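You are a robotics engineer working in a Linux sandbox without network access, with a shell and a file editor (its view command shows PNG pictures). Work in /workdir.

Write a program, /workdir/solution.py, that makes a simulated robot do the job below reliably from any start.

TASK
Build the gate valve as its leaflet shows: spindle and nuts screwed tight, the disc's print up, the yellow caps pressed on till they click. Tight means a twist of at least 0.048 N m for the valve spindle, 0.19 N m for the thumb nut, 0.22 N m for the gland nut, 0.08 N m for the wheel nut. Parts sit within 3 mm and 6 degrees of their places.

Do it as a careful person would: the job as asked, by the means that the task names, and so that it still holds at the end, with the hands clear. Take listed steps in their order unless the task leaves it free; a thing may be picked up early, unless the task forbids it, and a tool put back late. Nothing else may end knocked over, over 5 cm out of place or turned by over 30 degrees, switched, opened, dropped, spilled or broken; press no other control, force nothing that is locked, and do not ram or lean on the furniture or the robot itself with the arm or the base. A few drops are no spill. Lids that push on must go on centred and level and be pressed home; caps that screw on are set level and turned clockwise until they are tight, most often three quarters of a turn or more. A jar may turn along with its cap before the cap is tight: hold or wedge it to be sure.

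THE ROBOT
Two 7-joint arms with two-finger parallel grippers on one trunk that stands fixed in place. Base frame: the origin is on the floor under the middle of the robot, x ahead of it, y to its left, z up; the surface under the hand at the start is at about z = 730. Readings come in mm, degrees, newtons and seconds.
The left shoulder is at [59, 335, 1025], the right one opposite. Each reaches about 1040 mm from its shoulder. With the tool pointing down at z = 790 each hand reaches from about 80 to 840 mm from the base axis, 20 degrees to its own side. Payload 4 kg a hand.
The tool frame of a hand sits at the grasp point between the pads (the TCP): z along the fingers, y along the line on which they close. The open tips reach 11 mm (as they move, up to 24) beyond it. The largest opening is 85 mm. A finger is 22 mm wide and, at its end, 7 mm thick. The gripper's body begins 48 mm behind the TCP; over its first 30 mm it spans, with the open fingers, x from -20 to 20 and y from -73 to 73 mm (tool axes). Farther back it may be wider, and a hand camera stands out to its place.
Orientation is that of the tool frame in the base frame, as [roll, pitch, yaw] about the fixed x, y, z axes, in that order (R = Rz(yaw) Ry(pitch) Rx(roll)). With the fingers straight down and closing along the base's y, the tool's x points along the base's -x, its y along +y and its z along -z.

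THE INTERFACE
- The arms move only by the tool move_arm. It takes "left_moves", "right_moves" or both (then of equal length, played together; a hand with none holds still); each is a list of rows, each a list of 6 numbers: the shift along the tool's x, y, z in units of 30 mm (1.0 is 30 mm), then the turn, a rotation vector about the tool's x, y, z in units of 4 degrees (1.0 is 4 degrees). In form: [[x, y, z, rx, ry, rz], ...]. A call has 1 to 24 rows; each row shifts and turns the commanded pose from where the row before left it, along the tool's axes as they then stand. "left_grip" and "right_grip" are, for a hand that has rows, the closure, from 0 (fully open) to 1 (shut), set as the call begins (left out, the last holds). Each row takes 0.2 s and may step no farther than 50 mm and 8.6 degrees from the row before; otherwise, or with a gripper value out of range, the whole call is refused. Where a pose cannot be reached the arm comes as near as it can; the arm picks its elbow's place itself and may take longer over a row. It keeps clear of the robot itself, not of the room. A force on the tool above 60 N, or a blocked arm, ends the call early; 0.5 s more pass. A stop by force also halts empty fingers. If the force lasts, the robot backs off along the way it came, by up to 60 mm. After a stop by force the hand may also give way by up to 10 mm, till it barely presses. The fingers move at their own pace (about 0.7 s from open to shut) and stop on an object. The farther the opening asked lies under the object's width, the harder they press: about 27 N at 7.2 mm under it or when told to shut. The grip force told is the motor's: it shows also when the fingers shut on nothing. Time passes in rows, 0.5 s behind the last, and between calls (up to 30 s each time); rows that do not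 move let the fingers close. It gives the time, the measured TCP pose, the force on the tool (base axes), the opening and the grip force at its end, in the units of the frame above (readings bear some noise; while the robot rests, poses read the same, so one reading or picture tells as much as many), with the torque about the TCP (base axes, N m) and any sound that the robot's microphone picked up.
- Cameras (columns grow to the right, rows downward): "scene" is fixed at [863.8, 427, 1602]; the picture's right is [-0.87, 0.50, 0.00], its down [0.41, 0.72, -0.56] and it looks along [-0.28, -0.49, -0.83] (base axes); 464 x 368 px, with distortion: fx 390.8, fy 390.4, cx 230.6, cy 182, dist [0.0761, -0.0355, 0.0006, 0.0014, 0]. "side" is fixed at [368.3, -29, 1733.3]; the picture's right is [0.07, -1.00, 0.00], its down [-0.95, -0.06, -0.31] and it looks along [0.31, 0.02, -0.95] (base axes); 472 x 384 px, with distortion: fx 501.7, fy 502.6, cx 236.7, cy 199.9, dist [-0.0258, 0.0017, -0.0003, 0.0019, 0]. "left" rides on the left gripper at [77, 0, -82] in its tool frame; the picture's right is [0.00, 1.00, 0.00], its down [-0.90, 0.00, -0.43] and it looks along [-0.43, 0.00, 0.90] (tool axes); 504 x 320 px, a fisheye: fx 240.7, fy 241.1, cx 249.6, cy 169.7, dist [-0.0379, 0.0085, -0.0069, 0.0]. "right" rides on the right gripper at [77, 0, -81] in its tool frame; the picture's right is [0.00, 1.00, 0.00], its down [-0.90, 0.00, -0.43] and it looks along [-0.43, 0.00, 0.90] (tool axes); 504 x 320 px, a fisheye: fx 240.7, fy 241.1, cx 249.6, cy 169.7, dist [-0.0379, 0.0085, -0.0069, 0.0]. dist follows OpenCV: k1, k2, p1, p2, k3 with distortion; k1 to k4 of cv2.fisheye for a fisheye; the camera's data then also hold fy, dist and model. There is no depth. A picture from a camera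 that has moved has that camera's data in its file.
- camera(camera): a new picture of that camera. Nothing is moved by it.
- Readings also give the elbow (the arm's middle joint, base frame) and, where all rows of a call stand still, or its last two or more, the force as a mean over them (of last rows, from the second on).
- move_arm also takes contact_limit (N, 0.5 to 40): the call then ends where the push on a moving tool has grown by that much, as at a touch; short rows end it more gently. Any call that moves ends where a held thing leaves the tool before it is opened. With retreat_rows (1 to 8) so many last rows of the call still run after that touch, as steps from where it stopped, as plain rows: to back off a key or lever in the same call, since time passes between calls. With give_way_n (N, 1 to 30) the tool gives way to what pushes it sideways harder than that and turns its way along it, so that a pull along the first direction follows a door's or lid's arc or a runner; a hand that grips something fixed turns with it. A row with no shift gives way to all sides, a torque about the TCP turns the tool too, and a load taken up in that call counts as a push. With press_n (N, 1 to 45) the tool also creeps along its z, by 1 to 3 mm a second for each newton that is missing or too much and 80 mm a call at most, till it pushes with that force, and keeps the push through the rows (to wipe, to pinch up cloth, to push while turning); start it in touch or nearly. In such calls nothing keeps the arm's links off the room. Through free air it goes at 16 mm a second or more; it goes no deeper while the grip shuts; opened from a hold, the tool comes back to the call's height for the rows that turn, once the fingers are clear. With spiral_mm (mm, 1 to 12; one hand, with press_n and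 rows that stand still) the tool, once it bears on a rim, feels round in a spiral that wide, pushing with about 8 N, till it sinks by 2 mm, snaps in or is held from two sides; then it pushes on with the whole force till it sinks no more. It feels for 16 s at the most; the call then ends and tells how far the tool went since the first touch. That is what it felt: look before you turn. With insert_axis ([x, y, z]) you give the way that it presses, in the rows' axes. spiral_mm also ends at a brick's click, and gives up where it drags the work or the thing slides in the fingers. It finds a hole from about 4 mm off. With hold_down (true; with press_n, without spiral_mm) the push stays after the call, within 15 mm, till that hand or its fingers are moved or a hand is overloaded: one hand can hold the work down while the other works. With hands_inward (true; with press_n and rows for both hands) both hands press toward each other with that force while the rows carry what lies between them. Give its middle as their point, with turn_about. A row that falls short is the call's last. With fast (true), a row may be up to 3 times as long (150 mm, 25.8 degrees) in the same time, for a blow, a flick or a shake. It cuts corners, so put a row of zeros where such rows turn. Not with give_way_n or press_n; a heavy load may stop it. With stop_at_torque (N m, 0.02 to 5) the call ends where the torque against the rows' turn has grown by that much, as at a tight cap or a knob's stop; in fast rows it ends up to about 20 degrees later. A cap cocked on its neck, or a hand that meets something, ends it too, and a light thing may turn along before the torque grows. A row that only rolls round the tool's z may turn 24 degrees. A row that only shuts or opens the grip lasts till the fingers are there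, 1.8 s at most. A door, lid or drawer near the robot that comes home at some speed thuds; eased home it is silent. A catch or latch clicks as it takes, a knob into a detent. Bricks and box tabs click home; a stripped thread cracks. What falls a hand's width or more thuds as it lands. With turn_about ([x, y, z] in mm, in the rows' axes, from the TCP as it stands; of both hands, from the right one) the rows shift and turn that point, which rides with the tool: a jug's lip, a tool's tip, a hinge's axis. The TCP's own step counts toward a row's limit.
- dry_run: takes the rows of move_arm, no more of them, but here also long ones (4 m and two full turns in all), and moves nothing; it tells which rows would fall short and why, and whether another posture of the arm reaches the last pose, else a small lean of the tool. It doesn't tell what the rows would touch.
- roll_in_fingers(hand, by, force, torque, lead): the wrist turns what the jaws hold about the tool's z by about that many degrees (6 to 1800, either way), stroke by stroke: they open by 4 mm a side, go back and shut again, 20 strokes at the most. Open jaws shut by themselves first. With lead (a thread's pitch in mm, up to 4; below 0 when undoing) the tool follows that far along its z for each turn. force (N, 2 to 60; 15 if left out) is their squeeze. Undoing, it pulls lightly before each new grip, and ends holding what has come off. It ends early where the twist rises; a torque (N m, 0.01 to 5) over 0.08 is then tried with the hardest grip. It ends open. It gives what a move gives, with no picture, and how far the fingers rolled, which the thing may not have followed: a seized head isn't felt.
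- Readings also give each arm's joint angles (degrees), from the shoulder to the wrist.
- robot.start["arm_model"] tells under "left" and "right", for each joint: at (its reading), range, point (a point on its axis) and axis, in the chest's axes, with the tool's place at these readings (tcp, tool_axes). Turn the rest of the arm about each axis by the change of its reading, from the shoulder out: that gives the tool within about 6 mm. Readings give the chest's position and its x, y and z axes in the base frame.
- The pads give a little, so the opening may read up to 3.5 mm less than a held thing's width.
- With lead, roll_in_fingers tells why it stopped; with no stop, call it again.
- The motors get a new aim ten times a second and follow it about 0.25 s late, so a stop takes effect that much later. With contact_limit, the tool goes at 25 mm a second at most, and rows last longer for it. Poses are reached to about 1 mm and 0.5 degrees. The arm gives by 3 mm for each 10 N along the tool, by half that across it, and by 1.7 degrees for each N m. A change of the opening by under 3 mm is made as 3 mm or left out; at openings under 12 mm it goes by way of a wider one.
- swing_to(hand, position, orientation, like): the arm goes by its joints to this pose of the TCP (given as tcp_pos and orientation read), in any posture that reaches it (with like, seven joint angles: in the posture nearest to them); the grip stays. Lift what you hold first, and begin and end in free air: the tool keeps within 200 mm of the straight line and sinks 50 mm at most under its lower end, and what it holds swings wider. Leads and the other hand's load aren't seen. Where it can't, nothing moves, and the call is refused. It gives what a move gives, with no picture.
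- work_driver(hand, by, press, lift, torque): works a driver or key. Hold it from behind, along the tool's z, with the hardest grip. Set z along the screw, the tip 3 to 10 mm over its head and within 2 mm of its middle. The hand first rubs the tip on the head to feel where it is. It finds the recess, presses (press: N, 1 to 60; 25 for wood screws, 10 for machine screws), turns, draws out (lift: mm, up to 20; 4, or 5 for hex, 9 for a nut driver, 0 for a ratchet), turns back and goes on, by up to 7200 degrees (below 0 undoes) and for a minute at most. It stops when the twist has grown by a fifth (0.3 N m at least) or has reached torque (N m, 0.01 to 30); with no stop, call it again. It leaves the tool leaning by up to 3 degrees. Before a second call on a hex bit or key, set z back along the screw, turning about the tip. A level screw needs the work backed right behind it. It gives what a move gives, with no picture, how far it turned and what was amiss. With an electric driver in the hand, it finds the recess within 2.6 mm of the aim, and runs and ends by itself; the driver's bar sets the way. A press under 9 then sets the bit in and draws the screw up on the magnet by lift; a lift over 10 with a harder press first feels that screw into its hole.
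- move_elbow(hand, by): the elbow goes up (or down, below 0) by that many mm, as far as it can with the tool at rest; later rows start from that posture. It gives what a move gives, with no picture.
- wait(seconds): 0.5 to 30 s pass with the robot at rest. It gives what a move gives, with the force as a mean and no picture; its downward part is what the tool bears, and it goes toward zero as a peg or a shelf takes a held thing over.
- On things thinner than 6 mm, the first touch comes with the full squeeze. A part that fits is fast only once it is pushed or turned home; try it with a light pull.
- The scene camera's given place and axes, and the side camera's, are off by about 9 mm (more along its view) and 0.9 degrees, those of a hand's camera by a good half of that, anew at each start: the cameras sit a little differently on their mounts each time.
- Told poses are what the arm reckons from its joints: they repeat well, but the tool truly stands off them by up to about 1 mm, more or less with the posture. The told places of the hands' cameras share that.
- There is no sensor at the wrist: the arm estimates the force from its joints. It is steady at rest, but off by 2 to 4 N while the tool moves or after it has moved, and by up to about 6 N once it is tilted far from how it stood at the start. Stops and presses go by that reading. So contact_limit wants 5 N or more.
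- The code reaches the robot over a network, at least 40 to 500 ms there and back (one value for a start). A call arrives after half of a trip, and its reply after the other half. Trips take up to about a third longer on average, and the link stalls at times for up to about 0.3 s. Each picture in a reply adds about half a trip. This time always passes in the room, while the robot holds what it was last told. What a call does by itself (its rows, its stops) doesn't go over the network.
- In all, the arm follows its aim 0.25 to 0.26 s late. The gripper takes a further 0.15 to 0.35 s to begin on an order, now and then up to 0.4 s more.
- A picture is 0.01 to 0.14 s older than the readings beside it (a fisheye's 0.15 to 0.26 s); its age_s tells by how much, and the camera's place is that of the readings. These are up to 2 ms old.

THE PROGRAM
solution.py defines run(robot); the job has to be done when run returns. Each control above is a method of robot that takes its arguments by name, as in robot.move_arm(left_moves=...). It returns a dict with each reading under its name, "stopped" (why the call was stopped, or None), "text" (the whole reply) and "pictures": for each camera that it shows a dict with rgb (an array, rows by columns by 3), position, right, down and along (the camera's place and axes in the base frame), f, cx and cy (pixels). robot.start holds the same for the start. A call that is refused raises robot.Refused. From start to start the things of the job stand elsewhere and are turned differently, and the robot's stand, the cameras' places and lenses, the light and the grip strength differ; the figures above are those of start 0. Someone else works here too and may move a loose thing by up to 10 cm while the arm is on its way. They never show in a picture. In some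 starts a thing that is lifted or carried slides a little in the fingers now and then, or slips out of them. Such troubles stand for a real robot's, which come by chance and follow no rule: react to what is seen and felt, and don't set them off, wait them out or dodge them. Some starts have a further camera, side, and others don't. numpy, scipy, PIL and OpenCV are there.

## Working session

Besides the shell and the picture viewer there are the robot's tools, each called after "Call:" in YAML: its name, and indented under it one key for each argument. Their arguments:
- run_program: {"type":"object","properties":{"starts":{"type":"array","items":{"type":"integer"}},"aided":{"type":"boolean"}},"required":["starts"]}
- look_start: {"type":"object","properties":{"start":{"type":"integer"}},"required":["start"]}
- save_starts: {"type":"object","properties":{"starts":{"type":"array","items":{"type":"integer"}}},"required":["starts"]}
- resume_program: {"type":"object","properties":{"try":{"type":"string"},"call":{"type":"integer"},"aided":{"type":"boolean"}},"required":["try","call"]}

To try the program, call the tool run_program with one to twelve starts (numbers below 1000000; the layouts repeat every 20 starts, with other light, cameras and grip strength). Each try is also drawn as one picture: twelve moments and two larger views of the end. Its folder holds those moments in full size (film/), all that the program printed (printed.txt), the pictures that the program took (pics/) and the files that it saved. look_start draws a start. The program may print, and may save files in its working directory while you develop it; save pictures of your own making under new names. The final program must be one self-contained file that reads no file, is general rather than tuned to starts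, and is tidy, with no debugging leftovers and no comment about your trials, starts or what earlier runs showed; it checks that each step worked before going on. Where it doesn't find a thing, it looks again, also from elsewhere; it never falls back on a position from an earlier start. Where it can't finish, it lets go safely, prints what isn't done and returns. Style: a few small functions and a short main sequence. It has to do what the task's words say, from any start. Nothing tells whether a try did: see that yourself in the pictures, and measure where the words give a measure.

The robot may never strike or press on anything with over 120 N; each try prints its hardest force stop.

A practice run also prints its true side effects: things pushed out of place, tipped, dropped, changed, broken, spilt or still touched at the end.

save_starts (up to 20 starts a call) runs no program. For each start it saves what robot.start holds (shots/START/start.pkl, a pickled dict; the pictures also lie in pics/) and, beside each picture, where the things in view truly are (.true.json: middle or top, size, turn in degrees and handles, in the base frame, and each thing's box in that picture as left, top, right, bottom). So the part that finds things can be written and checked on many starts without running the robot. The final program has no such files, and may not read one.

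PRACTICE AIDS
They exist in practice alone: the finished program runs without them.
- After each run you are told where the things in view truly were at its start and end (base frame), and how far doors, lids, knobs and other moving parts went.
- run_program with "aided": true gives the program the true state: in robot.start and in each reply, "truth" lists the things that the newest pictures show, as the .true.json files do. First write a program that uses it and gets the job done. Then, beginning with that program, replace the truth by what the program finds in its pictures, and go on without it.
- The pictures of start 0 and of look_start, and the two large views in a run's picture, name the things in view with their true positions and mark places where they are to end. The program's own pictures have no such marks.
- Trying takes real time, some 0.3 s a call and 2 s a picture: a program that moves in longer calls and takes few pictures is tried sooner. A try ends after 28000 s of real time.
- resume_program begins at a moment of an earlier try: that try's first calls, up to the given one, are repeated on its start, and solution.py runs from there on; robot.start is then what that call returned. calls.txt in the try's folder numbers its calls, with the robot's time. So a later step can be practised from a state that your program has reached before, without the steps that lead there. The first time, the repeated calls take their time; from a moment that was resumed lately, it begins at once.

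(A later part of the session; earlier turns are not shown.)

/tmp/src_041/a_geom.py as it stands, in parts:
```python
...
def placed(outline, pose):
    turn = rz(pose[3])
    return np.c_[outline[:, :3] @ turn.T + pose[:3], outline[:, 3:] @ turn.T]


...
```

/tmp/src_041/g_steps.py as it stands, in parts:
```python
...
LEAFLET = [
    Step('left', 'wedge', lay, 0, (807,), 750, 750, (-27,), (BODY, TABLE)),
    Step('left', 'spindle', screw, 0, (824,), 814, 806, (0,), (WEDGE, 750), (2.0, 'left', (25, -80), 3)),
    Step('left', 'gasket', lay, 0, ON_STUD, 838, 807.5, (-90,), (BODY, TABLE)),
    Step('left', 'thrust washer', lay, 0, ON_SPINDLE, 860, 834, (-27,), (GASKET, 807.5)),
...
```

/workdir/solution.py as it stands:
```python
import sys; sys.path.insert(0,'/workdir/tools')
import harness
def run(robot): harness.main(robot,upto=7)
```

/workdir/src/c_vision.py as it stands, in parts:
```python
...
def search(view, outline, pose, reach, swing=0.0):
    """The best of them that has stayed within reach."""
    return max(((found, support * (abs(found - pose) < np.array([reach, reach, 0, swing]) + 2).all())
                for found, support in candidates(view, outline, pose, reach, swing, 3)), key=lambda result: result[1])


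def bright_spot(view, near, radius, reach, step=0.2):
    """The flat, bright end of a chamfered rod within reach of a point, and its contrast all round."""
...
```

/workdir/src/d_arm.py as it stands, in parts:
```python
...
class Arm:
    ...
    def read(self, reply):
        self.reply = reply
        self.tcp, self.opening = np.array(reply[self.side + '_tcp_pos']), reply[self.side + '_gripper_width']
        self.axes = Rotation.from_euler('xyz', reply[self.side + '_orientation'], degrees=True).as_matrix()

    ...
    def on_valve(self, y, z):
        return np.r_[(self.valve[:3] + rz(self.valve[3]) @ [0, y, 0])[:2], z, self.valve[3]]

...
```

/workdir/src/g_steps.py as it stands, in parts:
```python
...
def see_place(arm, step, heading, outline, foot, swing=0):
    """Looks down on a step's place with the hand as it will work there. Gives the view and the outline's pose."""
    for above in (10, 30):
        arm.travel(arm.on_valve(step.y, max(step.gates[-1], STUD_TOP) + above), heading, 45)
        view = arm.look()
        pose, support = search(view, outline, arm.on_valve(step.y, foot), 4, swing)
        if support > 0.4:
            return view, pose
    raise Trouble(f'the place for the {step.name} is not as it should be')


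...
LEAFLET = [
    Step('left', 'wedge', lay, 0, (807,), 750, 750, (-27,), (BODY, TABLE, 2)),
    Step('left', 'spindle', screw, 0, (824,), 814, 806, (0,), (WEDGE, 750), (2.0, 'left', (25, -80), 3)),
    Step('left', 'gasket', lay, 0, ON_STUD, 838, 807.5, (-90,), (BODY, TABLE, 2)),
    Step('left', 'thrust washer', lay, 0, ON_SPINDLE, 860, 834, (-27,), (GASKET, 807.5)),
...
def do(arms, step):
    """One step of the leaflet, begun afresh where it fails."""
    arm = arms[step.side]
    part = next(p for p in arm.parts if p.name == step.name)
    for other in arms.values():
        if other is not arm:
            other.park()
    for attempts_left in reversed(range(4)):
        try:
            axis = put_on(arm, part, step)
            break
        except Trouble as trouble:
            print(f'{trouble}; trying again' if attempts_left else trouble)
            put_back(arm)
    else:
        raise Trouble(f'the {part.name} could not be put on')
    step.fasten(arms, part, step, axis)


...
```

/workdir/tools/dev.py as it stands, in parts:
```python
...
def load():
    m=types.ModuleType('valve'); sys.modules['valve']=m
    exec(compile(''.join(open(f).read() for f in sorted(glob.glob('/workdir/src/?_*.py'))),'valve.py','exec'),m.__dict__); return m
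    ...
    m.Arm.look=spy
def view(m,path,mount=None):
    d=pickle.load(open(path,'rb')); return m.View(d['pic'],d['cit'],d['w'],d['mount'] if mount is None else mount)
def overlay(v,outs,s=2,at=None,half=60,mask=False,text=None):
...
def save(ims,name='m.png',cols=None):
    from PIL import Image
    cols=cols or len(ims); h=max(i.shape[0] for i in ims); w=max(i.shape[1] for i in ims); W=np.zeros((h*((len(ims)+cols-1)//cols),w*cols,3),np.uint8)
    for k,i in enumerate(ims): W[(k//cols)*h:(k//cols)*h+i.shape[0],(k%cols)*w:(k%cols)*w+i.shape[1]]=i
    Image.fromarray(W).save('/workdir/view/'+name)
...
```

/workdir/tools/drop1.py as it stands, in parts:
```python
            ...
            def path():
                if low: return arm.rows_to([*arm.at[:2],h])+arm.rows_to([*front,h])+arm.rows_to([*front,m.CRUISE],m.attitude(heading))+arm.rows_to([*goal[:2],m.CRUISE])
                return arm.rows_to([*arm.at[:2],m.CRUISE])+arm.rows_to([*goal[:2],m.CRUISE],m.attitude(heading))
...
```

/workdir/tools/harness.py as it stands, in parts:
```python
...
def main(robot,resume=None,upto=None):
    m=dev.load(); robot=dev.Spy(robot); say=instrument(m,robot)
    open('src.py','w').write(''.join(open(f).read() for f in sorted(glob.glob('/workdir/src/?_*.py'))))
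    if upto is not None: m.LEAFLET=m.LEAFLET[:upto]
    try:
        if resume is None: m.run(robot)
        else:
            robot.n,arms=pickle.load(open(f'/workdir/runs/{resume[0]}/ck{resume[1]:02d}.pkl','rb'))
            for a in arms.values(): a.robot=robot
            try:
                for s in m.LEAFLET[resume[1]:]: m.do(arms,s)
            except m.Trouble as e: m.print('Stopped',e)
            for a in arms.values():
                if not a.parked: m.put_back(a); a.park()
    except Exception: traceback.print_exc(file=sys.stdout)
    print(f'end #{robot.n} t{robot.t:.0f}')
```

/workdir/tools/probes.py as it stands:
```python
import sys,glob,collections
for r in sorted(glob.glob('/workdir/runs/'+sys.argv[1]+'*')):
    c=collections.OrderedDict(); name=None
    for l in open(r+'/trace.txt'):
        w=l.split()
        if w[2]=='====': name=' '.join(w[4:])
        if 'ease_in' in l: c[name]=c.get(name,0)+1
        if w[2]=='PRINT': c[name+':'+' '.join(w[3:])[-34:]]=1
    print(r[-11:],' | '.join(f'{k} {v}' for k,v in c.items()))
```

```bash
cd /workdir; python3 tools/probes.py 042; for s in 67 69 74 75; do echo "=== $s"; grep -v "place \|approach\|calibrate\|touch\|survey" runs/042_start$s/trace.txt | cut -d' ' -f1,3- | sed 's/  */ /g; s/lower descend/ /; s/ F\[.*//' | cut -c1-90 | awk '/====/{printf "\n"} {printf "%s | ",$0}'; echo; done
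```

```text
042_start67 gasket:ipped in the fingers; trying again 1 | gasket 2
042_start69 
042_start74 gasket 6
042_start75 
=== 67

#41 ==== 0 wedge | #55 fetch wedge w18.4 h-26 point[-46.65 0. 72.45] later-27 | #57 fit v57 d[-0.26 -0.76 0. 0. ] s0.91 | #61 fit v61 d[ 0.01 -0.18 0. 0. ] s0.91 | #64   z802.3 (+0.3) xy[ 0.37 -0.25] | #65   z749.7 (+1.7) xy[ 0.12 -0.29] | #68 search check_seat v68 d[-2.07 -0.21 0. 0. ] s0.76 | 
#68 ==== 1 spindle | #82 fetch spindle w10.1 h1 point[-56.97 0. 86.72] later0 | #89   z819.1 (+0.1) xy[ 0.14 -0.21] | #90   z813.9 (+1.9) xy[0.2 0.04] | 
#139 ==== 2 gasket | #153 fetch gasket w58.0 h-89 point[-6.42 0. 16.94] later-90 | #155 fit_tipped v155 d[-0.94 -0.01 -0.66 0.11] tip0.3 s0.92 | #159 fit_tipped v159 d[-0.02 -0.08 0.23 0.1 ] tip-0.0 s0.92 | #162   z841.4 (+0.4) xy[-0.21 0.59] | #163   z835.6 (-0.4) xy[-0.01 0.39] | #164 fit_tipped v164 d[ 0.05 0.14 1.35 -0.06] tip-11.0 s0.88 | #164 PRINT the gasket has tipped in the fingers; trying again | #169 lower put_back z756.4 (+0.4) xy[-0.16 0.04] | #185 fetch gasket w58.0 h-89 point[-6.96 0. 16.12] later-90 | #187 fit_tipped v187 d[-0.86 0.32 -0.57 0.42] tip0.6 s0.95 | #191 fit_tipped v191 d[ 0.02 -0.1 0.38 -0.1 ] tip-0.4 s0.94 | #194   z846.3 (+5.3) xy[ 0.67 -0.07] | #197 lower ease_in z846.1 (+4.3) xy[ 0.25 -0.21] | #200 lower ease_in z843.0 (+1.2) xy[0.09 0.32] | #201   z842.5 (+1.5) xy[0.09 0.22] | #202   z836.6 (+0.6) xy[0.03 0.21] | #203 fit_tipped v203 d[ 0.06 0.16 -0.15 0.3 ] tip3.4 s0.86 | #206 search check_seat v206 d[-0.42 -0.05 0. -0.24] s0.91 | 
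#206 ==== 3 thrust washer | #219 bright_spot v219 d[1.2 0.8] c61 | #229 fetch thrust washer w21.6 h-20 point[-6.98 -0. 20.8 ] later-27 | #231 fit v231 d[ 0.18 -1.05 0. 0. ] s0.69 | #235 fit v235 d[-0.42 0.37 0. 0. ] s0.83 | #238   z918.4 (-0.6) xy[-0.25 0.31] | #239   z857.2 (-0.8) xy[-0.31 -1.17] | #242 search check_seat v242 d[-1.31 0.63 0. 0. ] s0.79 | 
#242 ==== 4 bonnet | #257 bright_spot v257 d[-3.4 0. ] c63 | #271 fetch bonnet w25.6 h-15 point[-41.31 0. 65.82] later-27 | #273 fit_tipped v273 d[ 3.59 -1.73 -3.26 -1.03] tip3.8 s0.92 | #277 fit_tipped v277 d[ 2.68 -0.6 -0.15 -10.13] tip3.1 s0.83 | #280   z918.7 (-0.3) xy[-0.75 0.07] | #281   z899.5 (-1.0) xy[-0.55 0.37] | #282 fit_tipped v282 d[ 0.17 0.11 0.58 -0.17] tip-0.0 s0.84 | #285   z892.3 (-0.2) xy[ 0.98 -0.11] | #286   z848.5 (-0.5) xy[1.71 0.59] | #287 fit_tipped v287 d[-0.06 0.02 -0.02 -0.01] tip-0.2 s0.83 | #290   z841.7 (+0.7) xy[1.4 0.25] | #291   z810.5 (+2.0) xy[ 1.64 -0.43] | #294 search check_seat v294 d[ 0.53 -0.39 0. -0.19] s0.94 | 
#294 ==== 5 washer 1 | #301 bright_spot v301 d[-0.8 0.8] c104 | #311 fetch washer 1 w17.6 h20 point[-6.11 -0. 20.99] later-18 | #313 fit v313 d[ 0.05 -0.06 0. 0. ] s0.72 | #317 fit v317 d[ 0.03 -0.48 0. 0. ] s0.97 | #320   z841.4 (+0.4) xy[0.26 0.53] | #321   z828.0 (-0.0) xy[-0.04 0.34] | #324 search check_seat v324 d[-0.6 0.69 0. 0. ] s0.69 | 
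#324 ==== 6 washer 2 | #328 bright_spot v328 d[-0.8 0.6] c98 | #338 fetch washer 2 w18.0 h20 point[-7.59 -0. 20.34] later45 | #340 fit v340 d[-0.07 -0.09 0. 0. ] s0.62 | #344 fit v344 d[ 0.31 -0.19 0. 0. ] s0.94 | #347   z841.1 (+0.1) xy[0.1 0.22] | #348   z827.9 (-0.1) xy[-0.43 -0.1 ] | #351 search check_seat v351 d[-0.03 -0.11 0. 0. ] s0.74 | 
=== 69

#41 ==== 0 wedge | #55 fetch wedge w18.5 h-23 point[-47.05 0. 71.37] later-27 | #57 fit v57 d[-0.29 -0.85 0. 0. ] s0.91 | #61 fit v61 d[ 0.22 -0.06 0. 0. ] s1.00 | #64   z802.8 (+0.8) xy[-0.01 -0.05] | #68   z749.8 (+1.8) xy[-0.61 0.48] | #71 search check_seat v71 d[-1. -0.07 0. 0. ] s0.96 | 
#71 ==== 1 spindle | #85 fetch spindle w10.1 h4 point[-56.79 -0. 86.32] later0 | #92   z819.8 (+0.8) xy[-0.29 0.07] | #93   z814.1 (+2.1) xy[0.19 0.06] | 
#142 ==== 2 gasket | #156 fetch gasket w58.1 h-86 point[-6.74 0. 16.71] later-90 | #158 fit_tipped v158 d[-0.67 -0.49 0.91 0.22] tip-0.5 s0.89 | #162 fit_tipped v162 d[ 0.05 -0.08 0.69 0.09] tip0.1 s0.96 | #165   z841.0 (+0.0) xy[-0.36 0.07] | #166   z835.9 (-0.1) xy[-0.36 -0.43] | #167 fit_tipped v167 d[ 0.07 -0. -0.12 0.05] tip0.2 s0.95 | #170 search check_seat v170 d[-0.84 -0.31 0. -1.12] s0.87 | 
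#170 ==== 3 thrust washer | #183 bright_spot v183 d[ 2.8 -0.2] c46 | #193 fetch thrust washer w21.6 h-20 point[-5.81 0. 21.22] later-27 | #195 fit v195 d[-0.79 -0.37 0. 0. ] s0.67 | #199 fit v199 d[ 0.43 -0.52 0. 0. ] s0.92 | #202   z918.8 (-0.2) xy[0.42 0.06] | #203   z857.8 (-0.2) xy[0.1 1.38] | #206 search check_seat v206 d[ 1.47 -0.17 0. 0. ] s0.81 | 
#206 ==== 4 bonnet | #221 bright_spot v221 d[3. 0.] c53 | #235 fetch bonnet w25.7 h4 point[-41.7 0. 65.89] later-27 | #237 fit_tipped v237 d[ 0.37 -0.83 0.73 -0.33] tip-0.2 s0.83 | #241 fit_tipped v241 d[-0. 0.02 -0.08 -0. ] tip0.1 s0.87 | #244   z919.3 (+0.3) xy[0.78 0.46] | #245   z900.9 (+0.4) xy[ 0.44 -0.03] | #246 fit_tipped v246 d[-0.38 0.08 0.85 0.44] tip-0.2 s0.90 | #249   z892.2 (-0.3) xy[-0.06 0.16] | #250   z848.9 (-0.1) xy[ 0.18 -0.94] | #251 fit_tipped v251 d[ 0.78 0.1 -0.21 -0.78] tip0.5 s0.95 | #254   z840.3 (-0.7) xy[-0.25 0.59] | #255   z812.1 (+3.6) xy[ 0.02 -0.27] | #258 search check_seat v258 d[-0.88 -0.62 0. 0.74] s0.99 | 
#258 ==== 5 washer 1 | #265 bright_spot v265 d[0.2 0.4] c89 | #275 fetch washer 1 w18.0 h20 point[-7.29 0. 20.82] later-18 | #277 fit v277 d[-0.58 0.49 0. 0. ] s0.73 | #281 fit v281 d[-0.07 -0.53 0. 0. ] s0.97 | #284   z841.1 (+0.1) xy[-0.14 -0.12] | #285   z827.8 (-0.2) xy[-0.45 -0.43] | #288 search check_seat v288 d[-1.09 0.66 0. 0. ] s0.83 | 
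#288 ==== 6 washer 2 | #292 bright_spot v292 d[0.2 0.6] c85 | #302 fetch washer 2 w18.0 h20 point[-6.67 -0. 20.57] later45 | #304 fit v304 d[0.44 0.36 0. 0. ] s0.73 | #308 fit v308 d[-0.39 0.41 0. 0. ] s0.38 | #308 search see_in_hand v308 d[-2.86 -3.33 0. 0. ] s0.91 | #311   z840.5 (-0.5) xy[-0.53 -0.19] | #312   z828.6 (+0.6) xy[-0.33 -0.69] | #315 search check_seat v315 d[-0.48 -0.35 0. 0. ] s0.83 | 
=== 74

#41 ==== 0 wedge | #55 fetch wedge w18.3 h-22 point[-47.16 -0. 71.53] later-27 | #57 fit v57 d[ 0.06 -0.66 0. 0. ] s0.94 | #61 fit v61 d[-0.05 -0.34 0. 0. ] s0.88 | #64   z802.4 (+0.4) xy[ 0.21 -0.4 ] | #65   z749.8 (+1.8) xy[-0.25 0.24] | #68 search check_seat v68 d[-1.83 0.03 0. 0. ] s0.91 | 
#68 ==== 1 spindle | #82 fetch spindle w9.9 h5 point[-57.36 0. 86.56] later0 | #89   z818.6 (-0.4) xy[0.52 0.36] | #90   z813.8 (+1.8) xy[0.41 0.24] | 
#139 ==== 2 gasket | #153 fetch gasket w58.0 h-86 point[-6.71 0. 15.95] later-90 | #155 fit_tipped v155 d[-1.22 1.31 0.42 2.63] tip-0.1 s0.95 | #160 fit_tipped v160 d[ 0.03 -0.13 0.54 -0.09] tip-0.2 s0.94 | #164   z847.6 (+6.6) xy[0.21 0.03] | #167 lower ease_in z847.9 (+4.8) xy[ 0.79 -0.02] | #170 lower ease_in z848.0 (+4.9) xy[0.74 0.31] | #173 lower ease_in z848.1 (+5.0) xy[-0.06 -0.3 ] | #176 lower ease_in z848.9 (+5.8) xy[ 0.44 -1.21] | #179 lower ease_in z847.9 (+4.8) xy[-0.17 0.08] | #182 lower ease_in z843.1 (-0.0) xy[-0.24 -0.34] | #183   z841.2 (+0.2) xy[-0.34 -0.44] | #184   z836.2 (+0.2) xy[-0.24 -0.14] | #185 fit_tipped v185 d[-0.11 0.11 0.2 0.28] tip-0.6 s0.87 | #188 search check_seat v188 d[-0.16 0.97 0. 0.21] s0.92 | 
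#188 ==== 3 thrust washer | #201 bright_spot v201 d[-3.6 -0.2] c57 | #211 fetch thrust washer w21.6 h-20 point[-6.72 -0. 20.26] later-27 | #213 fit v213 d[-0.55 -0.54 0. 0. ] s0.86 | #217 fit v217 d[-0.06 -0.43 0. 0. ] s0.84 | #220   z919.1 (+0.1) xy[ 0.36 -0.08] | #221   z856.8 (-1.2) xy[ 0.11 -0.04] | #224 search check_seat v224 d[-1.22 0.41 0. 0. ] s0.90 | 
#224 ==== 4 bonnet | #239 bright_spot v239 d[-4. -0.2] c77 | #253 fetch bonnet w25.6 h-15 point[-41.54 0. 64. ] later-27 | #255 fit_tipped v255 d[-0.09 -0.87 -0.98 -0.23] tip-0.3 s0.84 | #259 fit_tipped v259 d[-0.05 -0.35 -0.7 0.24] tip0.3 s0.79 | #262   z919.2 (+0.2) xy[0.14 0.04] | #263   z900.2 (-0.3) xy[ 0.42 -0.2 ] | #264 fit_tipped v264 d[ 0.05 -0. 0.2 -0.1 ] tip0.2 s0.82 | #267   z893.5 (+1.0) xy[-0.32 -0.15] | #268   z849.2 (+0.2) xy[ 0.2 -0.51] | #269 fit_tipped v269 d[-0.52 0.66 1.58 0.45] tip-0.7 s0.79 | #272   z841.2 (+0.2) xy[ 0.13 -0.46] | #273   z812.0 (+3.5) xy[ 0.73 -1.05] | #276 search check_seat v276 d[0.98 0.09 0. 0.26] s1.00 | 
#276 ==== 5 washer 1 | #283 bright_spot v283 d[-1. 0.4] c98 | #293 fetch washer 1 w18.1 h20 point[-6.46 -0. 21.75] later-18 | #295 fit v295 d[0.08 0.32 0. 0. ] s0.67 | #299 fit v299 d[-0.63 -0.42 0. 0. ] s0.97 | #302   z841.1 (+0.1) xy[-0.14 0.07] | #303   z827.8 (-0.2) xy[-0.84 -0.23] | #306 search check_seat v306 d[-0.5 -0.24 0. 0. ] s0.81 | 
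#306 ==== 6 washer 2 | #310 bright_spot v310 d[-0.8 0.4] c94 | #320 fetch washer 2 w17.6 h20 point[-6.26 -0. 21.12] later45 | #322 fit v322 d[-0.85 -0.06 0. 0. ] s0.67 | #326 fit v326 d[ 0.27 -0.24 0. 0. ] s0.94 | #329   z841.1 (+0.1) xy[0.41 0.2 ] | #330   z827.9 (-0.1) xy[-0.4 0.4] | #333 search check_seat v333 d[-0.22 -0.05 0. 0. ] s0.88 | 
=== 75

#41 ==== 0 wedge | #55 fetch wedge w18.4 h-28 point[-46.8 0. 71.94] later-27 | #57 fit v57 d[-0.22 -1.05 0. 0. ] s0.91 | #61 fit v61 d[-0.12 -0.19 0. 0. ] s0.94 | #64   z802.2 (+0.2) xy[ 0.42 -0.83] | #65   z749.7 (+1.7) xy[-0.12 -0.93] | #68 search check_seat v68 d[-2.49 0.17 0. 0. ] s0.93 | 
#68 ==== 1 spindle | #82 fetch spindle w10.0 h-1 point[-59.07 0. 86.35] later0 | #89   z819.1 (+0.1) xy[-0.43 -0.63] | #90   z813.9 (+1.9) xy[ 0.17 -0.19] | 
#139 ==== 2 gasket | #153 fetch gasket w58.0 h-91 point[-6.96 -0. 16.88] later-90 | #155 fit_tipped v155 d[-0.89 0.88 -0.83 -0.43] tip0.9 s0.97 | #159 fit_tipped v159 d[ 0.02 -0.36 0.67 -0.18] tip-0.9 s0.94 | #162   z841.6 (+0.6) xy[ 0.23 -0.19] | #163   z836.6 (+0.6) xy[ 0.36 -0.2 ] | #164 fit_tipped v164 d[-0.11 -0.08 0.4 0.1 ] tip0.0 s0.84 | #167 search check_seat v167 d[-0.8 1.28 0. -0.09] s0.86 | 
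#167 ==== 3 thrust washer | #180 bright_spot v180 d[-3.8 -0.4] c92 | #190 fetch thrust washer w21.6 h-20 point[-7.04 0. 21.16] later-27 | #192 fit v192 d[-0.26 -0.51 0. 0. ] s0.75 | #196 fit v196 d[-0.27 -0.67 0. 0. ] s0.95 | #199   z919.1 (+0.1) xy[-0.08 -0.56] | #200   z857.0 (-1.0) xy[-0.38 -0.03] | #203 search check_seat v203 d[-2.98 -0.38 0. 0. ] s0.75 | 
#203 ==== 4 bonnet | #218 bright_spot v218 d[-3.6 -0.4] c86 | #232 fetch bonnet w25.6 h-32 point[-41.57 0. 65.24] later-27 | #234 fit_tipped v234 d[-0.23 -1.24 -2.51 0.13] tip0.7 s0.84 | #238 fit_tipped v238 d[ 0.64 -0.31 -0.43 -0.6 ] tip0.7 s0.81 | #241   z918.7 (-0.3) xy[-0.16 0.1 ] | #242   z900.4 (-0.1) xy[-0.55 0.41] | #243 fit_tipped v243 d[-0.68 -0.14 0. 0.67] tip-0.6 s0.80 | #246   z892.8 (+0.3) xy[0.09 0.24] | #247   z849.0 (+0.0) xy[-0.5 -0.4] | #248 fit_tipped v248 d[ 0.14 0.07 0.23 -0.01] tip0.1 s0.79 | #251   z841.8 (+0.8) xy[-0.28 -0.34] | #252   z808.1 (-0.4) xy[ 0.27 -0.44] | #255 search check_seat v255 d[-0.45 0.59 0. -0.22] s0.97 | 
#255 ==== 5 washer 1 | #262 bright_spot v262 d[-0.6 -0.2] c97 | #272 fetch washer 1 w17.6 h20 point[-5.82 0. 21.3 ] later-18 | #274 fit v274 d[ 0.17 -0.16 0. 0. ] s0.58 | #274 search see_in_hand v274 d[ 0.17 -0.16 0. 0. ] s0.58 | #278 fit v278 d[-0.24 -0.23 0. 0. ] s0.94 | #281   z841.3 (+0.3) xy[-0.33 0.49] | #282   z828.3 (+0.3) xy[-0.13 0.69] | #285 search check_seat v285 d[-1.18 -0.19 0. 0. ] s0.50 | 
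#285 ==== 6 washer 2 | #289 bright_spot v289 d[-0.4 -0.6] c101 | #299 fetch washer 2 w17.6 h20 point[-6.51 0. 21.31] later45 | #301 fit v301 d[-0.08 0.34 0. 0. ] s0.74 | #305 fit v305 d[ 0.46 -0.25 0. 0. ] s0.97 | #308   z841.3 (+0.3) xy[ 0.01 -0.32] | #309   z828.4 (+0.4) xy[ 0.02 -0.13] | #312 search check_seat v312 d[-0.3 -1.26 0. 0. ] s0.86 | 
```

```bash
cd /workdir; cat > /tmp/q.py <<'E'
import sys,re,pickle,glob; sys.path.insert(0,'/workdir/tools')
import dev,numpy as np
m=dev.load()
ims=[]
for d in sorted(glob.glob('runs/04[12]_*'),key=lambda d:d[-2:]):
    d+='/'; T=open(d+'trace.txt').read()
    n,arms=pickle.load(open(d+'ck02.pkl','rb')); a=arms['left']
    seg=T.split('==== 2 gasket')[1].split('==== ')[0]
    for att in seg.split('search see_place ')[1:]:
        v=dev.view(m,d+f'v{int(att.split()[0][1:]):04d}.pkl')
        p,s0=m.search(v,m.BODY,a.on_valve(0,730),4,2)
        r,s2=m.fit([v],m.BODY,p,'xyzw',(3,2,1.5))
        top=m.BODY[m.BODY[:,2]>50]
        t,s3=m.fit([v],top,p,'xyzw',(3,2,1.5))
        near=np.r_[(r[:3]+m.rz(r[3])@[0,-54,0])[:2],846+r[2]-730]
        e,c=m.bright_spot(v,near,3.0,2.5)
        print(d[5:-1],f'fixed s{s0:.2f} yaw{p[3]-a.valve[3]:+.2f} free {r-p} s{s2:.2f} top {t-p} s{s3:.2f} stud{e[:2]-near[:2]}','probes',att.count('ease_in'),'TIP'*('again' in att))
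        if '042' in d:
            g=re.findall(r'fit_tipped v(\d+)',att)
            w=dev.view(m,d+f'v{int(g[1]):04d}.pkl'); ims.append(np.vstack([dev.overlay(v,[m.placed(m.BODY,p)],s=3)[260:960,580:960],dev.overlay(w,[],s=3,text=d)[260:560,580:960]]))
dev.save(ims)
E
python3 /tmp/q.py
```

```text
041_start66 fixed s0.86 yaw-0.05 free [-0.27  0.49  1.49  0.23] s0.87 top [-0.24  0.54  1.21  0.25] s0.90 stud[ 0.2 -0.4] probes 0 
041_start67 fixed s0.87 yaw-0.16 free [-0.07  0.18  0.79  0.12] s0.89 top [-0.04  0.19  0.46 -0.  ] s0.92 stud[0.  0.2] probes 2 
042_start67 fixed s0.90 yaw-0.08 free [-0.04  0.06  0.32  0.04] s0.90 top [-0.    0.09  0.03 -0.08] s0.95 stud[0. 0.] probes 0 TIP
042_start67 fixed s0.83 yaw-0.14 free [-0.13  0.4   0.9   0.14] s0.84 top [-0.13  0.41  0.79  0.09] s0.89 stud[ 0.  -0.2] probes 2 
041_start68 fixed s0.83 yaw-0.10 free [ 0.03 -0.08 -0.5  -0.03] s0.83 top [ 0.04 -0.05 -0.78 -0.1 ] s0.86 stud[ 0.2 -0.4] probes 0 
042_start69 fixed s0.83 yaw+0.11 free [ 0.07  0.53  1.42 -0.04] s0.87 top [ 0.06  0.52  1.44 -0.13] s0.91 stud[-0.2 -0.6] probes 0 
041_start69 fixed s0.87 yaw+0.06 free [-0.03  0.31  0.97  0.02] s0.88 top [-0.01  0.3   1.08 -0.12] s0.93 stud[-0.4 -0.6] probes 0 
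041_start70 fixed s0.81 yaw+0.16 free [ 0.03  0.44  1.2  -0.02] s0.85 top [ 0.06  0.44  1.17 -0.09] s0.91 stud[-0.2 -0.6] probes 0 
041_start71 fixed s0.85 yaw+0.37 free [-0.01  0.04  0.23  0.01] s0.85 top [-0.    0.04  0.25 -0.11] s0.88 stud[-0.4 -0.4] probes 0 
041_start72 fixed s0.84 yaw+0.19 free [ 0.01  0.01  0.4  -0.  ] s0.84 top [-0.    0.06  0.33 -0.09] s0.89 stud[-0.6 -0.2] probes 0 
041_start73 fixed s0.80 yaw-0.03 free [-0.16  0.7   2.01  0.28] s0.83 top [-0.16  0.76  1.93  0.17] s0.89 stud[-0.4 -0.6] probes 2 
041_start74 fixed s0.70 yaw+0.34 free [ 0.26  0.7   2.03 -0.33] s0.78 top [ 0.27  0.7   1.94 -0.44] s0.79 stud[-0.4 -0.4] probes 3 
042_start74 fixed s0.80 yaw-0.17 free [-0.03  0.61  1.61  0.08] s0.85 top [-0.02  0.63  1.39  0.  ] s0.89 stud[-0.4 -0.2] probes 6 
042_start75 fixed s0.79 yaw+0.05 free [ 0.12  0.28  0.84 -0.12] s0.79 top [ 0.08  0.3   0.58 -0.1 ] s0.79 stud[ 0.  -0.2] probes 0 
041_start75 fixed s0.85 yaw+0.10 free [ 0.1   0.23  0.67 -0.08] s0.79 top [ 0.1   0.25  0.72 -0.12] s0.82 stud[-0.2 -0.6] probes 22 TIP
041_start75 fixed s0.83 yaw+0.07 free [ 0.06  0.08  0.64 -0.04] s0.83 top [ 0.04  0.13  0.38 -0.01] s0.88 stud[-0.2 -0.4] probes 0 
041_start76 fixed s0.84 yaw+0.01 free [-0.04  0.33  0.81  0.06] s0.87 top [-0.02  0.26  0.57  0.  ] s0.89 stud[ 0.  -0.6] probes 0 TIP
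041_start76 fixed s0.84 yaw+0.00 free [-0.06  0.16  0.85  0.08] s0.85 top [-0.03  0.11  0.67 -0.  ] s0.91 stud[-0.2 -0.2] probes 0 
041_start77 fixed s0.72 yaw+0.28 free [ 0.14  1.23  2.77 -0.17] s0.80 top [ 0.13  1.27  2.58 -0.2 ] s0.79 stud[-0.2 -0.2] probes 0 
```

View /workdir/view/m.png

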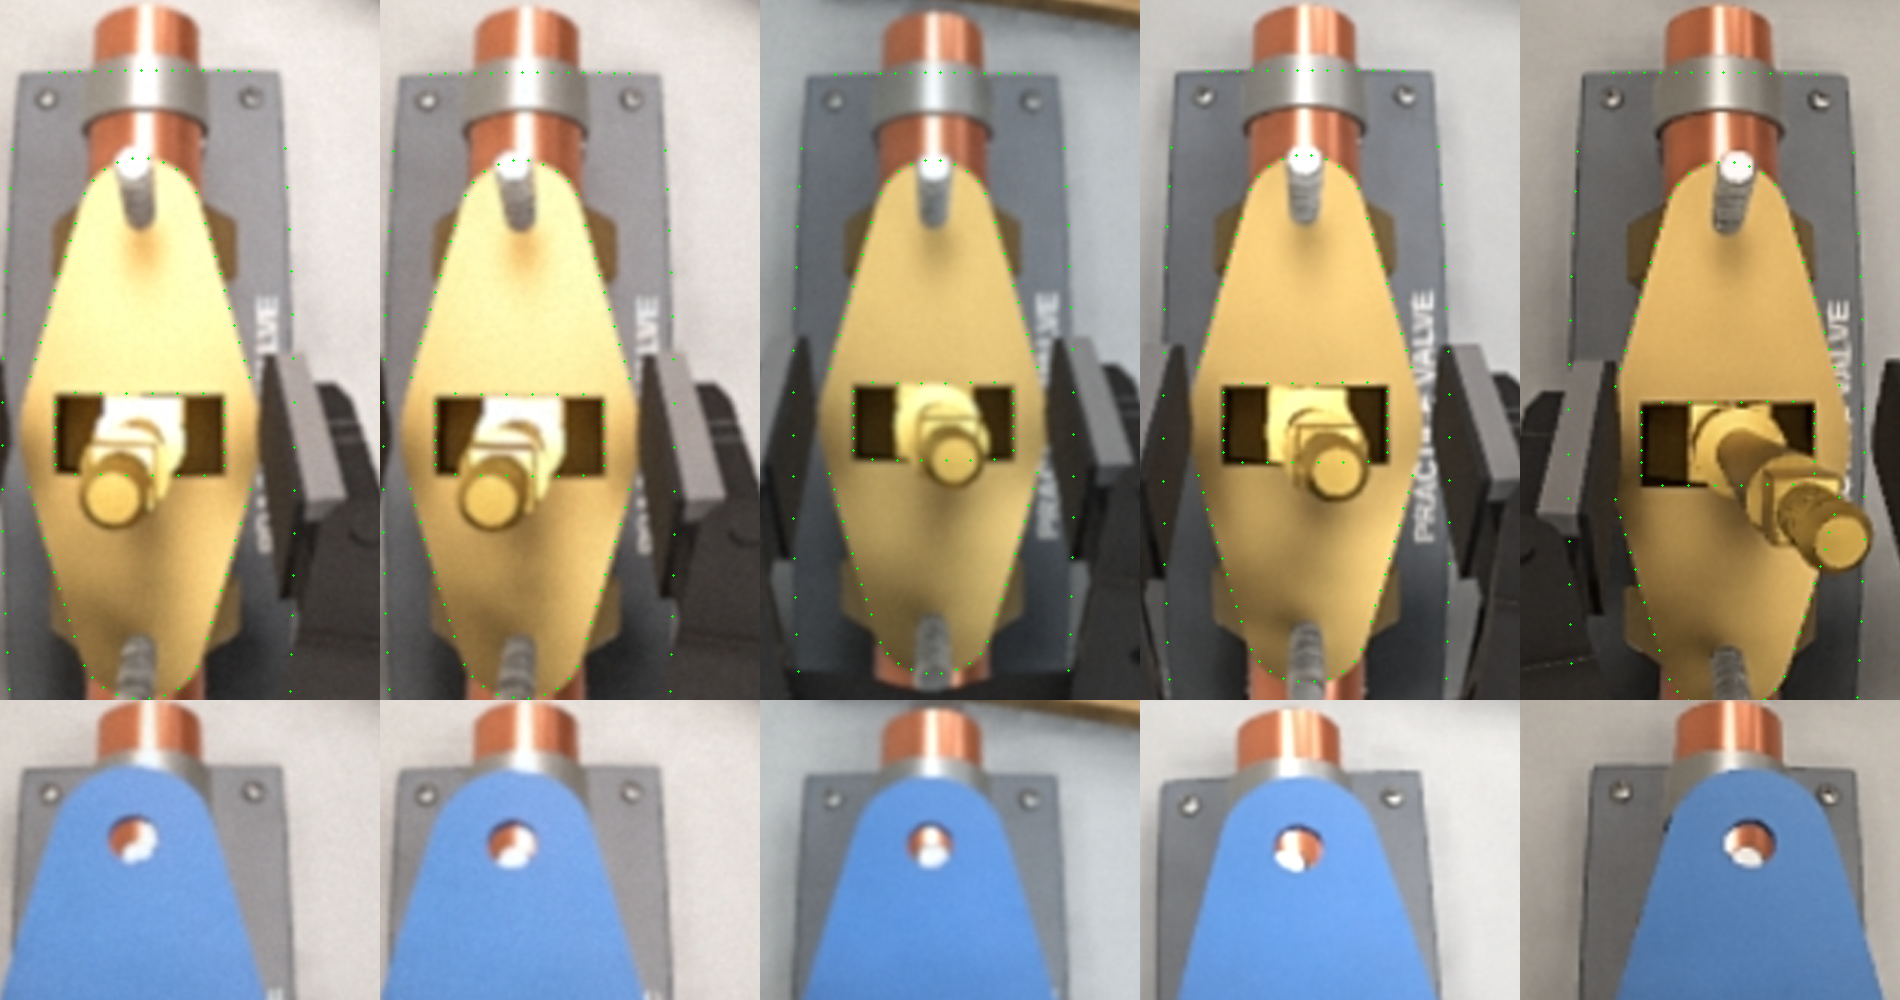

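```bash
cd /workdir; python3 - <<'E'
def sub(f,a,b):
    s=open(f).read(); assert s.count(a)==1,(f,a,s.count(a)); open(f,'w').write(s.replace(a,b))
g='src/g_steps.py'
sub(g,"(-27,), (BODY, TABLE, 2))","(-27,), (BODY, TABLE))")
sub(g,"(-90,), (BODY, TABLE, 2))","(-90,), (BODY, TABLE))")
sub(g,"            return view, pose\n","            return view, fit([view], BODY, pose, 'xyzw')[0] if outline is BODY else pose\n")
sub(g,"reversed(range(4))","reversed(range(6))")
E
cat tools/strokes.py; python3 tools/strokes.py 041 "thumb nut 2" 10 | cut -c1-200; cat tools/drop1.py | head -50
```

```text
import sys,glob,re,numpy as np
for r in sorted(glob.glob('/workdir/runs/'+sys.argv[1]+'*')):
    tr=[(int(l.split()[0][1:]),l.split('==== ')[1].strip()) for l in open(r+'/trace.txt') if '====' in l]+[(9999,'')]
    L=[l for l in open(r+'/log.txt')]
    for (a,name),(b,_) in zip(tr,tr[1:]):
        if sys.argv[2] not in name: continue
        P=[]
        for l in L:
            w=l.split()
            if a<=int(w[0])<=b and "_grip': 1.0" in l and int(w[4])>3:
                P.append([*map(float,re.search(r' p (\S+) (\S+) (\S+)',l).groups()),float(re.search(r' w (\S+)',l).group(1)),int(w[4])])
        if not P: continue
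        P=np.array(P); med=np.median(P[:10,:2],0)
        print(r[-2:],' '.join(f'{np.hypot(*(p[:2]-med)):.0f}'+('s' if p[4]>11 and 'fast' in sys.argv else '') for p in P[int(sys.argv[3]):]),'| w',' '.join(f'{p[3]:.1f}' for p in P[-7:]))
66 0 1 0 0 0 0 0 0 0 0 0 1 1 0 0 4 0 4 1 5 0 4 1 5 1 4 1 4 1 | w 24.8 24.8 24.8 24.8 24.8 24.8 24.8
67 0 0 1 1 2 1 0 1 0 1 0 0 1 0 0 4 1 4 2 4 1 4 1 4 2 4 2 4 2 | w 24.8 24.8 24.8 24.8 24.8 24.8 24.8
68 0 0 0 0 0 1 0 0 0 0 0 0 0 0 0 4 2 4 1 4 1 4 2 4 0 4 0 4 1 | w 24.4 24.1 24.4 24.1 24.4 24.4 24.1
69 0 0 0 1 1 0 0 0 0 0 1 0 0 1 0 4 1 4 2 4 1 4 2 4 1 4 2 4 2 | w 24.7 24.7 24.7 24.7 24.7 24.7 24.7
70 1 1 0 0 0 0 0 0 0 0 0 0 0 0 0 5 0 5 0 5 1 5 0 5 0 5 0 5 0 | w 24.6 25.0 24.6 25.0 24.6 25.0 24.6
71 0 0 0 0 1 0 0 0 0 0 0 1 1 0 1 4 1 4 1 4 0 4 2 4 2 4 1 4 0 | w 24.9 24.9 24.9 24.9 24.9 24.9 24.9
72 0 0 1 0 0 0 0 1 0 0 0 0 1 0 0 4 1 4 1 4 1 4 1 4 0 4 1 4 1 | w 24.8 24.8 24.8 24.8 24.8 24.8 24.8
73 1 1 1 1 1 0 0 0 1 0 0 1 0 1 0 5 1 4 1 4 0 4 0 4 0 5 1 4 1 | w 24.4 24.8 24.4 24.8 24.4 24.8 24.4
75 0 0 0 0 1 0 1 1 1 1 0 0 1 0 0 5 1 5 1 5 0 5 1 5 1 5 1 5 1 | w 24.4 24.8 24.4 24.8 24.4 24.8 24.8
76 0 1 0 0 0 0 0 0 0 0 0 0 0 1 0 5 0 5 0 4 2 5 2 5 0 5 1 4 2 | w 24.8 24.8 24.8 24.8 24.8 24.8 24.8
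77 0 1 1 0 1 1 0 0 1 0 0 1 0 0 0 5 0 5 1 5 1 5 2 5 2 5 2 5 2 | w 24.8 24.4 24.8 24.4 24.8 24.4 24.4
import sys; sys.path.insert(0,'/workdir/tools')
import dev,harness,pickle,traceback,numpy as np
NAMES={'wedge':'gate wedge','spindle':'valve spindle','gasket':'bonnet gasket','thrust washer':'thrust washer','packing ring':'packing ring','bonnet':'valve bonnet','washer':'bonnet washer','thumb nut':'thumb nut','cap':'stud cap','gland':'packing gland','gland nut':'gland nut','disc':'wheel disc','wheel nut':'wheel nut','handwheel':'spare handwheel'}
def main(robot):
    m=dev.load(); robot=dev.Spy(robot); say=harness.instrument(m,robot)
    rng=np.random.default_rng(int(abs(robot.start['left_tcp_pos'][0])*10))
    arms={side:m.Arm(robot,side,parts) for side,parts in m.make_kit().items()}
    known=[]; out=open('drops.txt','w',buffering=1)
    for side in ('right','left'):
        for a in arms.values(): a.park()
        pickle.dump(robot.camera(camera='scene')['pictures']['scene'],open(f's{robot.n:04d}.pkl','wb'))
        m.survey(arms[side])
    steps=[s for s in m.LEAFLET if s.side=='right']+[s for s in m.LEAFLET if s.side=='left'][::-1]
    for step in steps:
        arm=arms[step.side]; part=next(p for p in arm.parts if p.name==step.name); say('====',step.name)
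        try:
            for o in arms.values():
                if o is not arm: o.park()
            heading=m.fetch(arm,part,step.headings); origin=part.pose.copy()
            low=rng.random()<0.6; goal=arm.on_valve(step.y,0)[:3]-(35,0,0)
            if part.name in('spindle','wedge','bonnet'):
                arm.cross(goal,m.attitude(heading),m.CRUISE); n=arm.look().n; arm.travel(origin[:3]+40*m.UP+(part.name=='bonnet')*-20*m.UP,m.grips(arm,part,[heading])[0][0]); say('inhand',n,arm.point)
            h=886 if part.name in('wedge',) else 815; front=[655,-20+80*arm.sign]
            def path():
                if low: return arm.rows_to([*arm.at[:2],h])+arm.rows_to([*front,h])+arm.rows_to([*front,m.CRUISE],m.attitude(heading))+arm.rows_to([*goal[:2],m.CRUISE])
                return arm.rows_to([*arm.at[:2],m.CRUISE])+arm.rows_to([*goal[:2],m.CRUISE],m.attitude(heading))
            rows=path(); k=int(rng.integers(0,max(1,len(rows)-1)))
            if k: arm.play(rows[:k])
            at=arm.at.copy(); arm.load=None
            r=robot.move_arm(**{arm.side+'_moves':rows[k:k+4],arm.side+'_grip':float(1-min(part.width+12,85)/85)}); arm.read(r); arm.settle(1.0); heard='thud' in r['text']
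            part.pose=None; arm.point=m.pinch_at(20); arm.move([*arm.at[:2],m.CRUISE]); arm.park()
            r=robot.camera(camera='scene'); pickle.dump(r['pictures']['scene'],open(f's{robot.n:04d}.pkl','wb')); sn=robot.n
            arm.grip(60); v=arm.look_at((*at[:2],730),950,-20*arm.sign,25)
            name=NAMES[part.name.rstrip(' 123')]; slots=[p.pose for p in arm.parts if p.pose is not None]+[q for nm,q in known if nm==name]
            c=[t for t in robot.truth+r['truth'] if t['name']==name and all(np.hypot(*(np.array(t['centre'][:2])-q[:2]))>5 for q in slots)]
            if not c: print(part.name,'|',low,at.round(),'| not in truth',sn,v.n,file=out); continue
            t=c[0]; p=np.array(t['centre']); known.append((name,p)); n2=0
            if 480<p[0]<830 and abs(p[1])<450 and p[2]>720:
                near=np.hypot(p[0]-740,p[1]+20)<110
                n2=arm.look_at(p+[*rng.uniform(-8,8,2),0],880 if near else max(815,p[2]+50,885*(part.name!='wedge' and part.name!='spindle' and arm.side=='left' and p[0]>670 and p[1]>130)),-20*arm.sign,38).n
            print(part.name,'|',int(low),at.round(),'|',p,t['yaw'],t['tilt'],t['foot_top_z'],'| floor',m.floor_under(arm,np.r_[p,0]),'| views',sn,v.n,n2,file=out)
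        except Exception as e:
            print(part.name,'| error',repr(e),file=out)
            try: arm.load=None; m.put_back(arm)
            except Exception: traceback.print_exc(file=sys.stdout); break
    print('end',robot.n,robot.t)
```

```bash
cd /workdir; cat > tools/bundle.py <<'E'
"""writes solution.py: 'final' = the plain sources; 'logged' = the sources with the harness, in one file"""
import sys,glob,re
src='\n\n'.join(open(f).read().strip('\n')+'\n' for f in sorted(glob.glob('/workdir/src/?_*.py')))
if sys.argv[1]=='final': out=src
else:
    dev=open('/workdir/tools/dev.py').read().split('def view(')[0]
    dev=re.sub(r"compile\(''.join.*?'valve.py'","compile(SOURCE,'valve.py'",dev)
    har=open('/workdir/tools/harness.py').read().split('\n',3)[3].replace('dev.','')
    har=re.sub(r"open\('src.py','w'\).write\(.*\)\n","open('src.py','w').write(SOURCE)\n",har)
    out="SOURCE=r'''"+src+"'''\n"+dev+'import traceback\n'+har+'def run(robot): main(robot)\n'
open('/workdir/solution.py','w').write(out)
E
grep -c "'''" src/*.py; python3 tools/bundle.py logged; python3 -c "
import solution as s; m=s.load(); print(len(m.LEAFLET))"; grep -n "workdir\|glob\." solution.py; python3 tools/mock.py | tail -1
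```

```text
src/a_geom.py:0
src/b_parts.py:0
src/c_vision.py:0
src/d_arm.py:0
src/e_find.py:0
src/f_skills.py:0
src/g_steps.py:0
19
1065:            robot.n,arms=pickle.load(open(f'/workdir/runs/{resume[0]}/ck{resume[1]:02d}.pkl','rb'))
 1916.0000000001673 971 103
```

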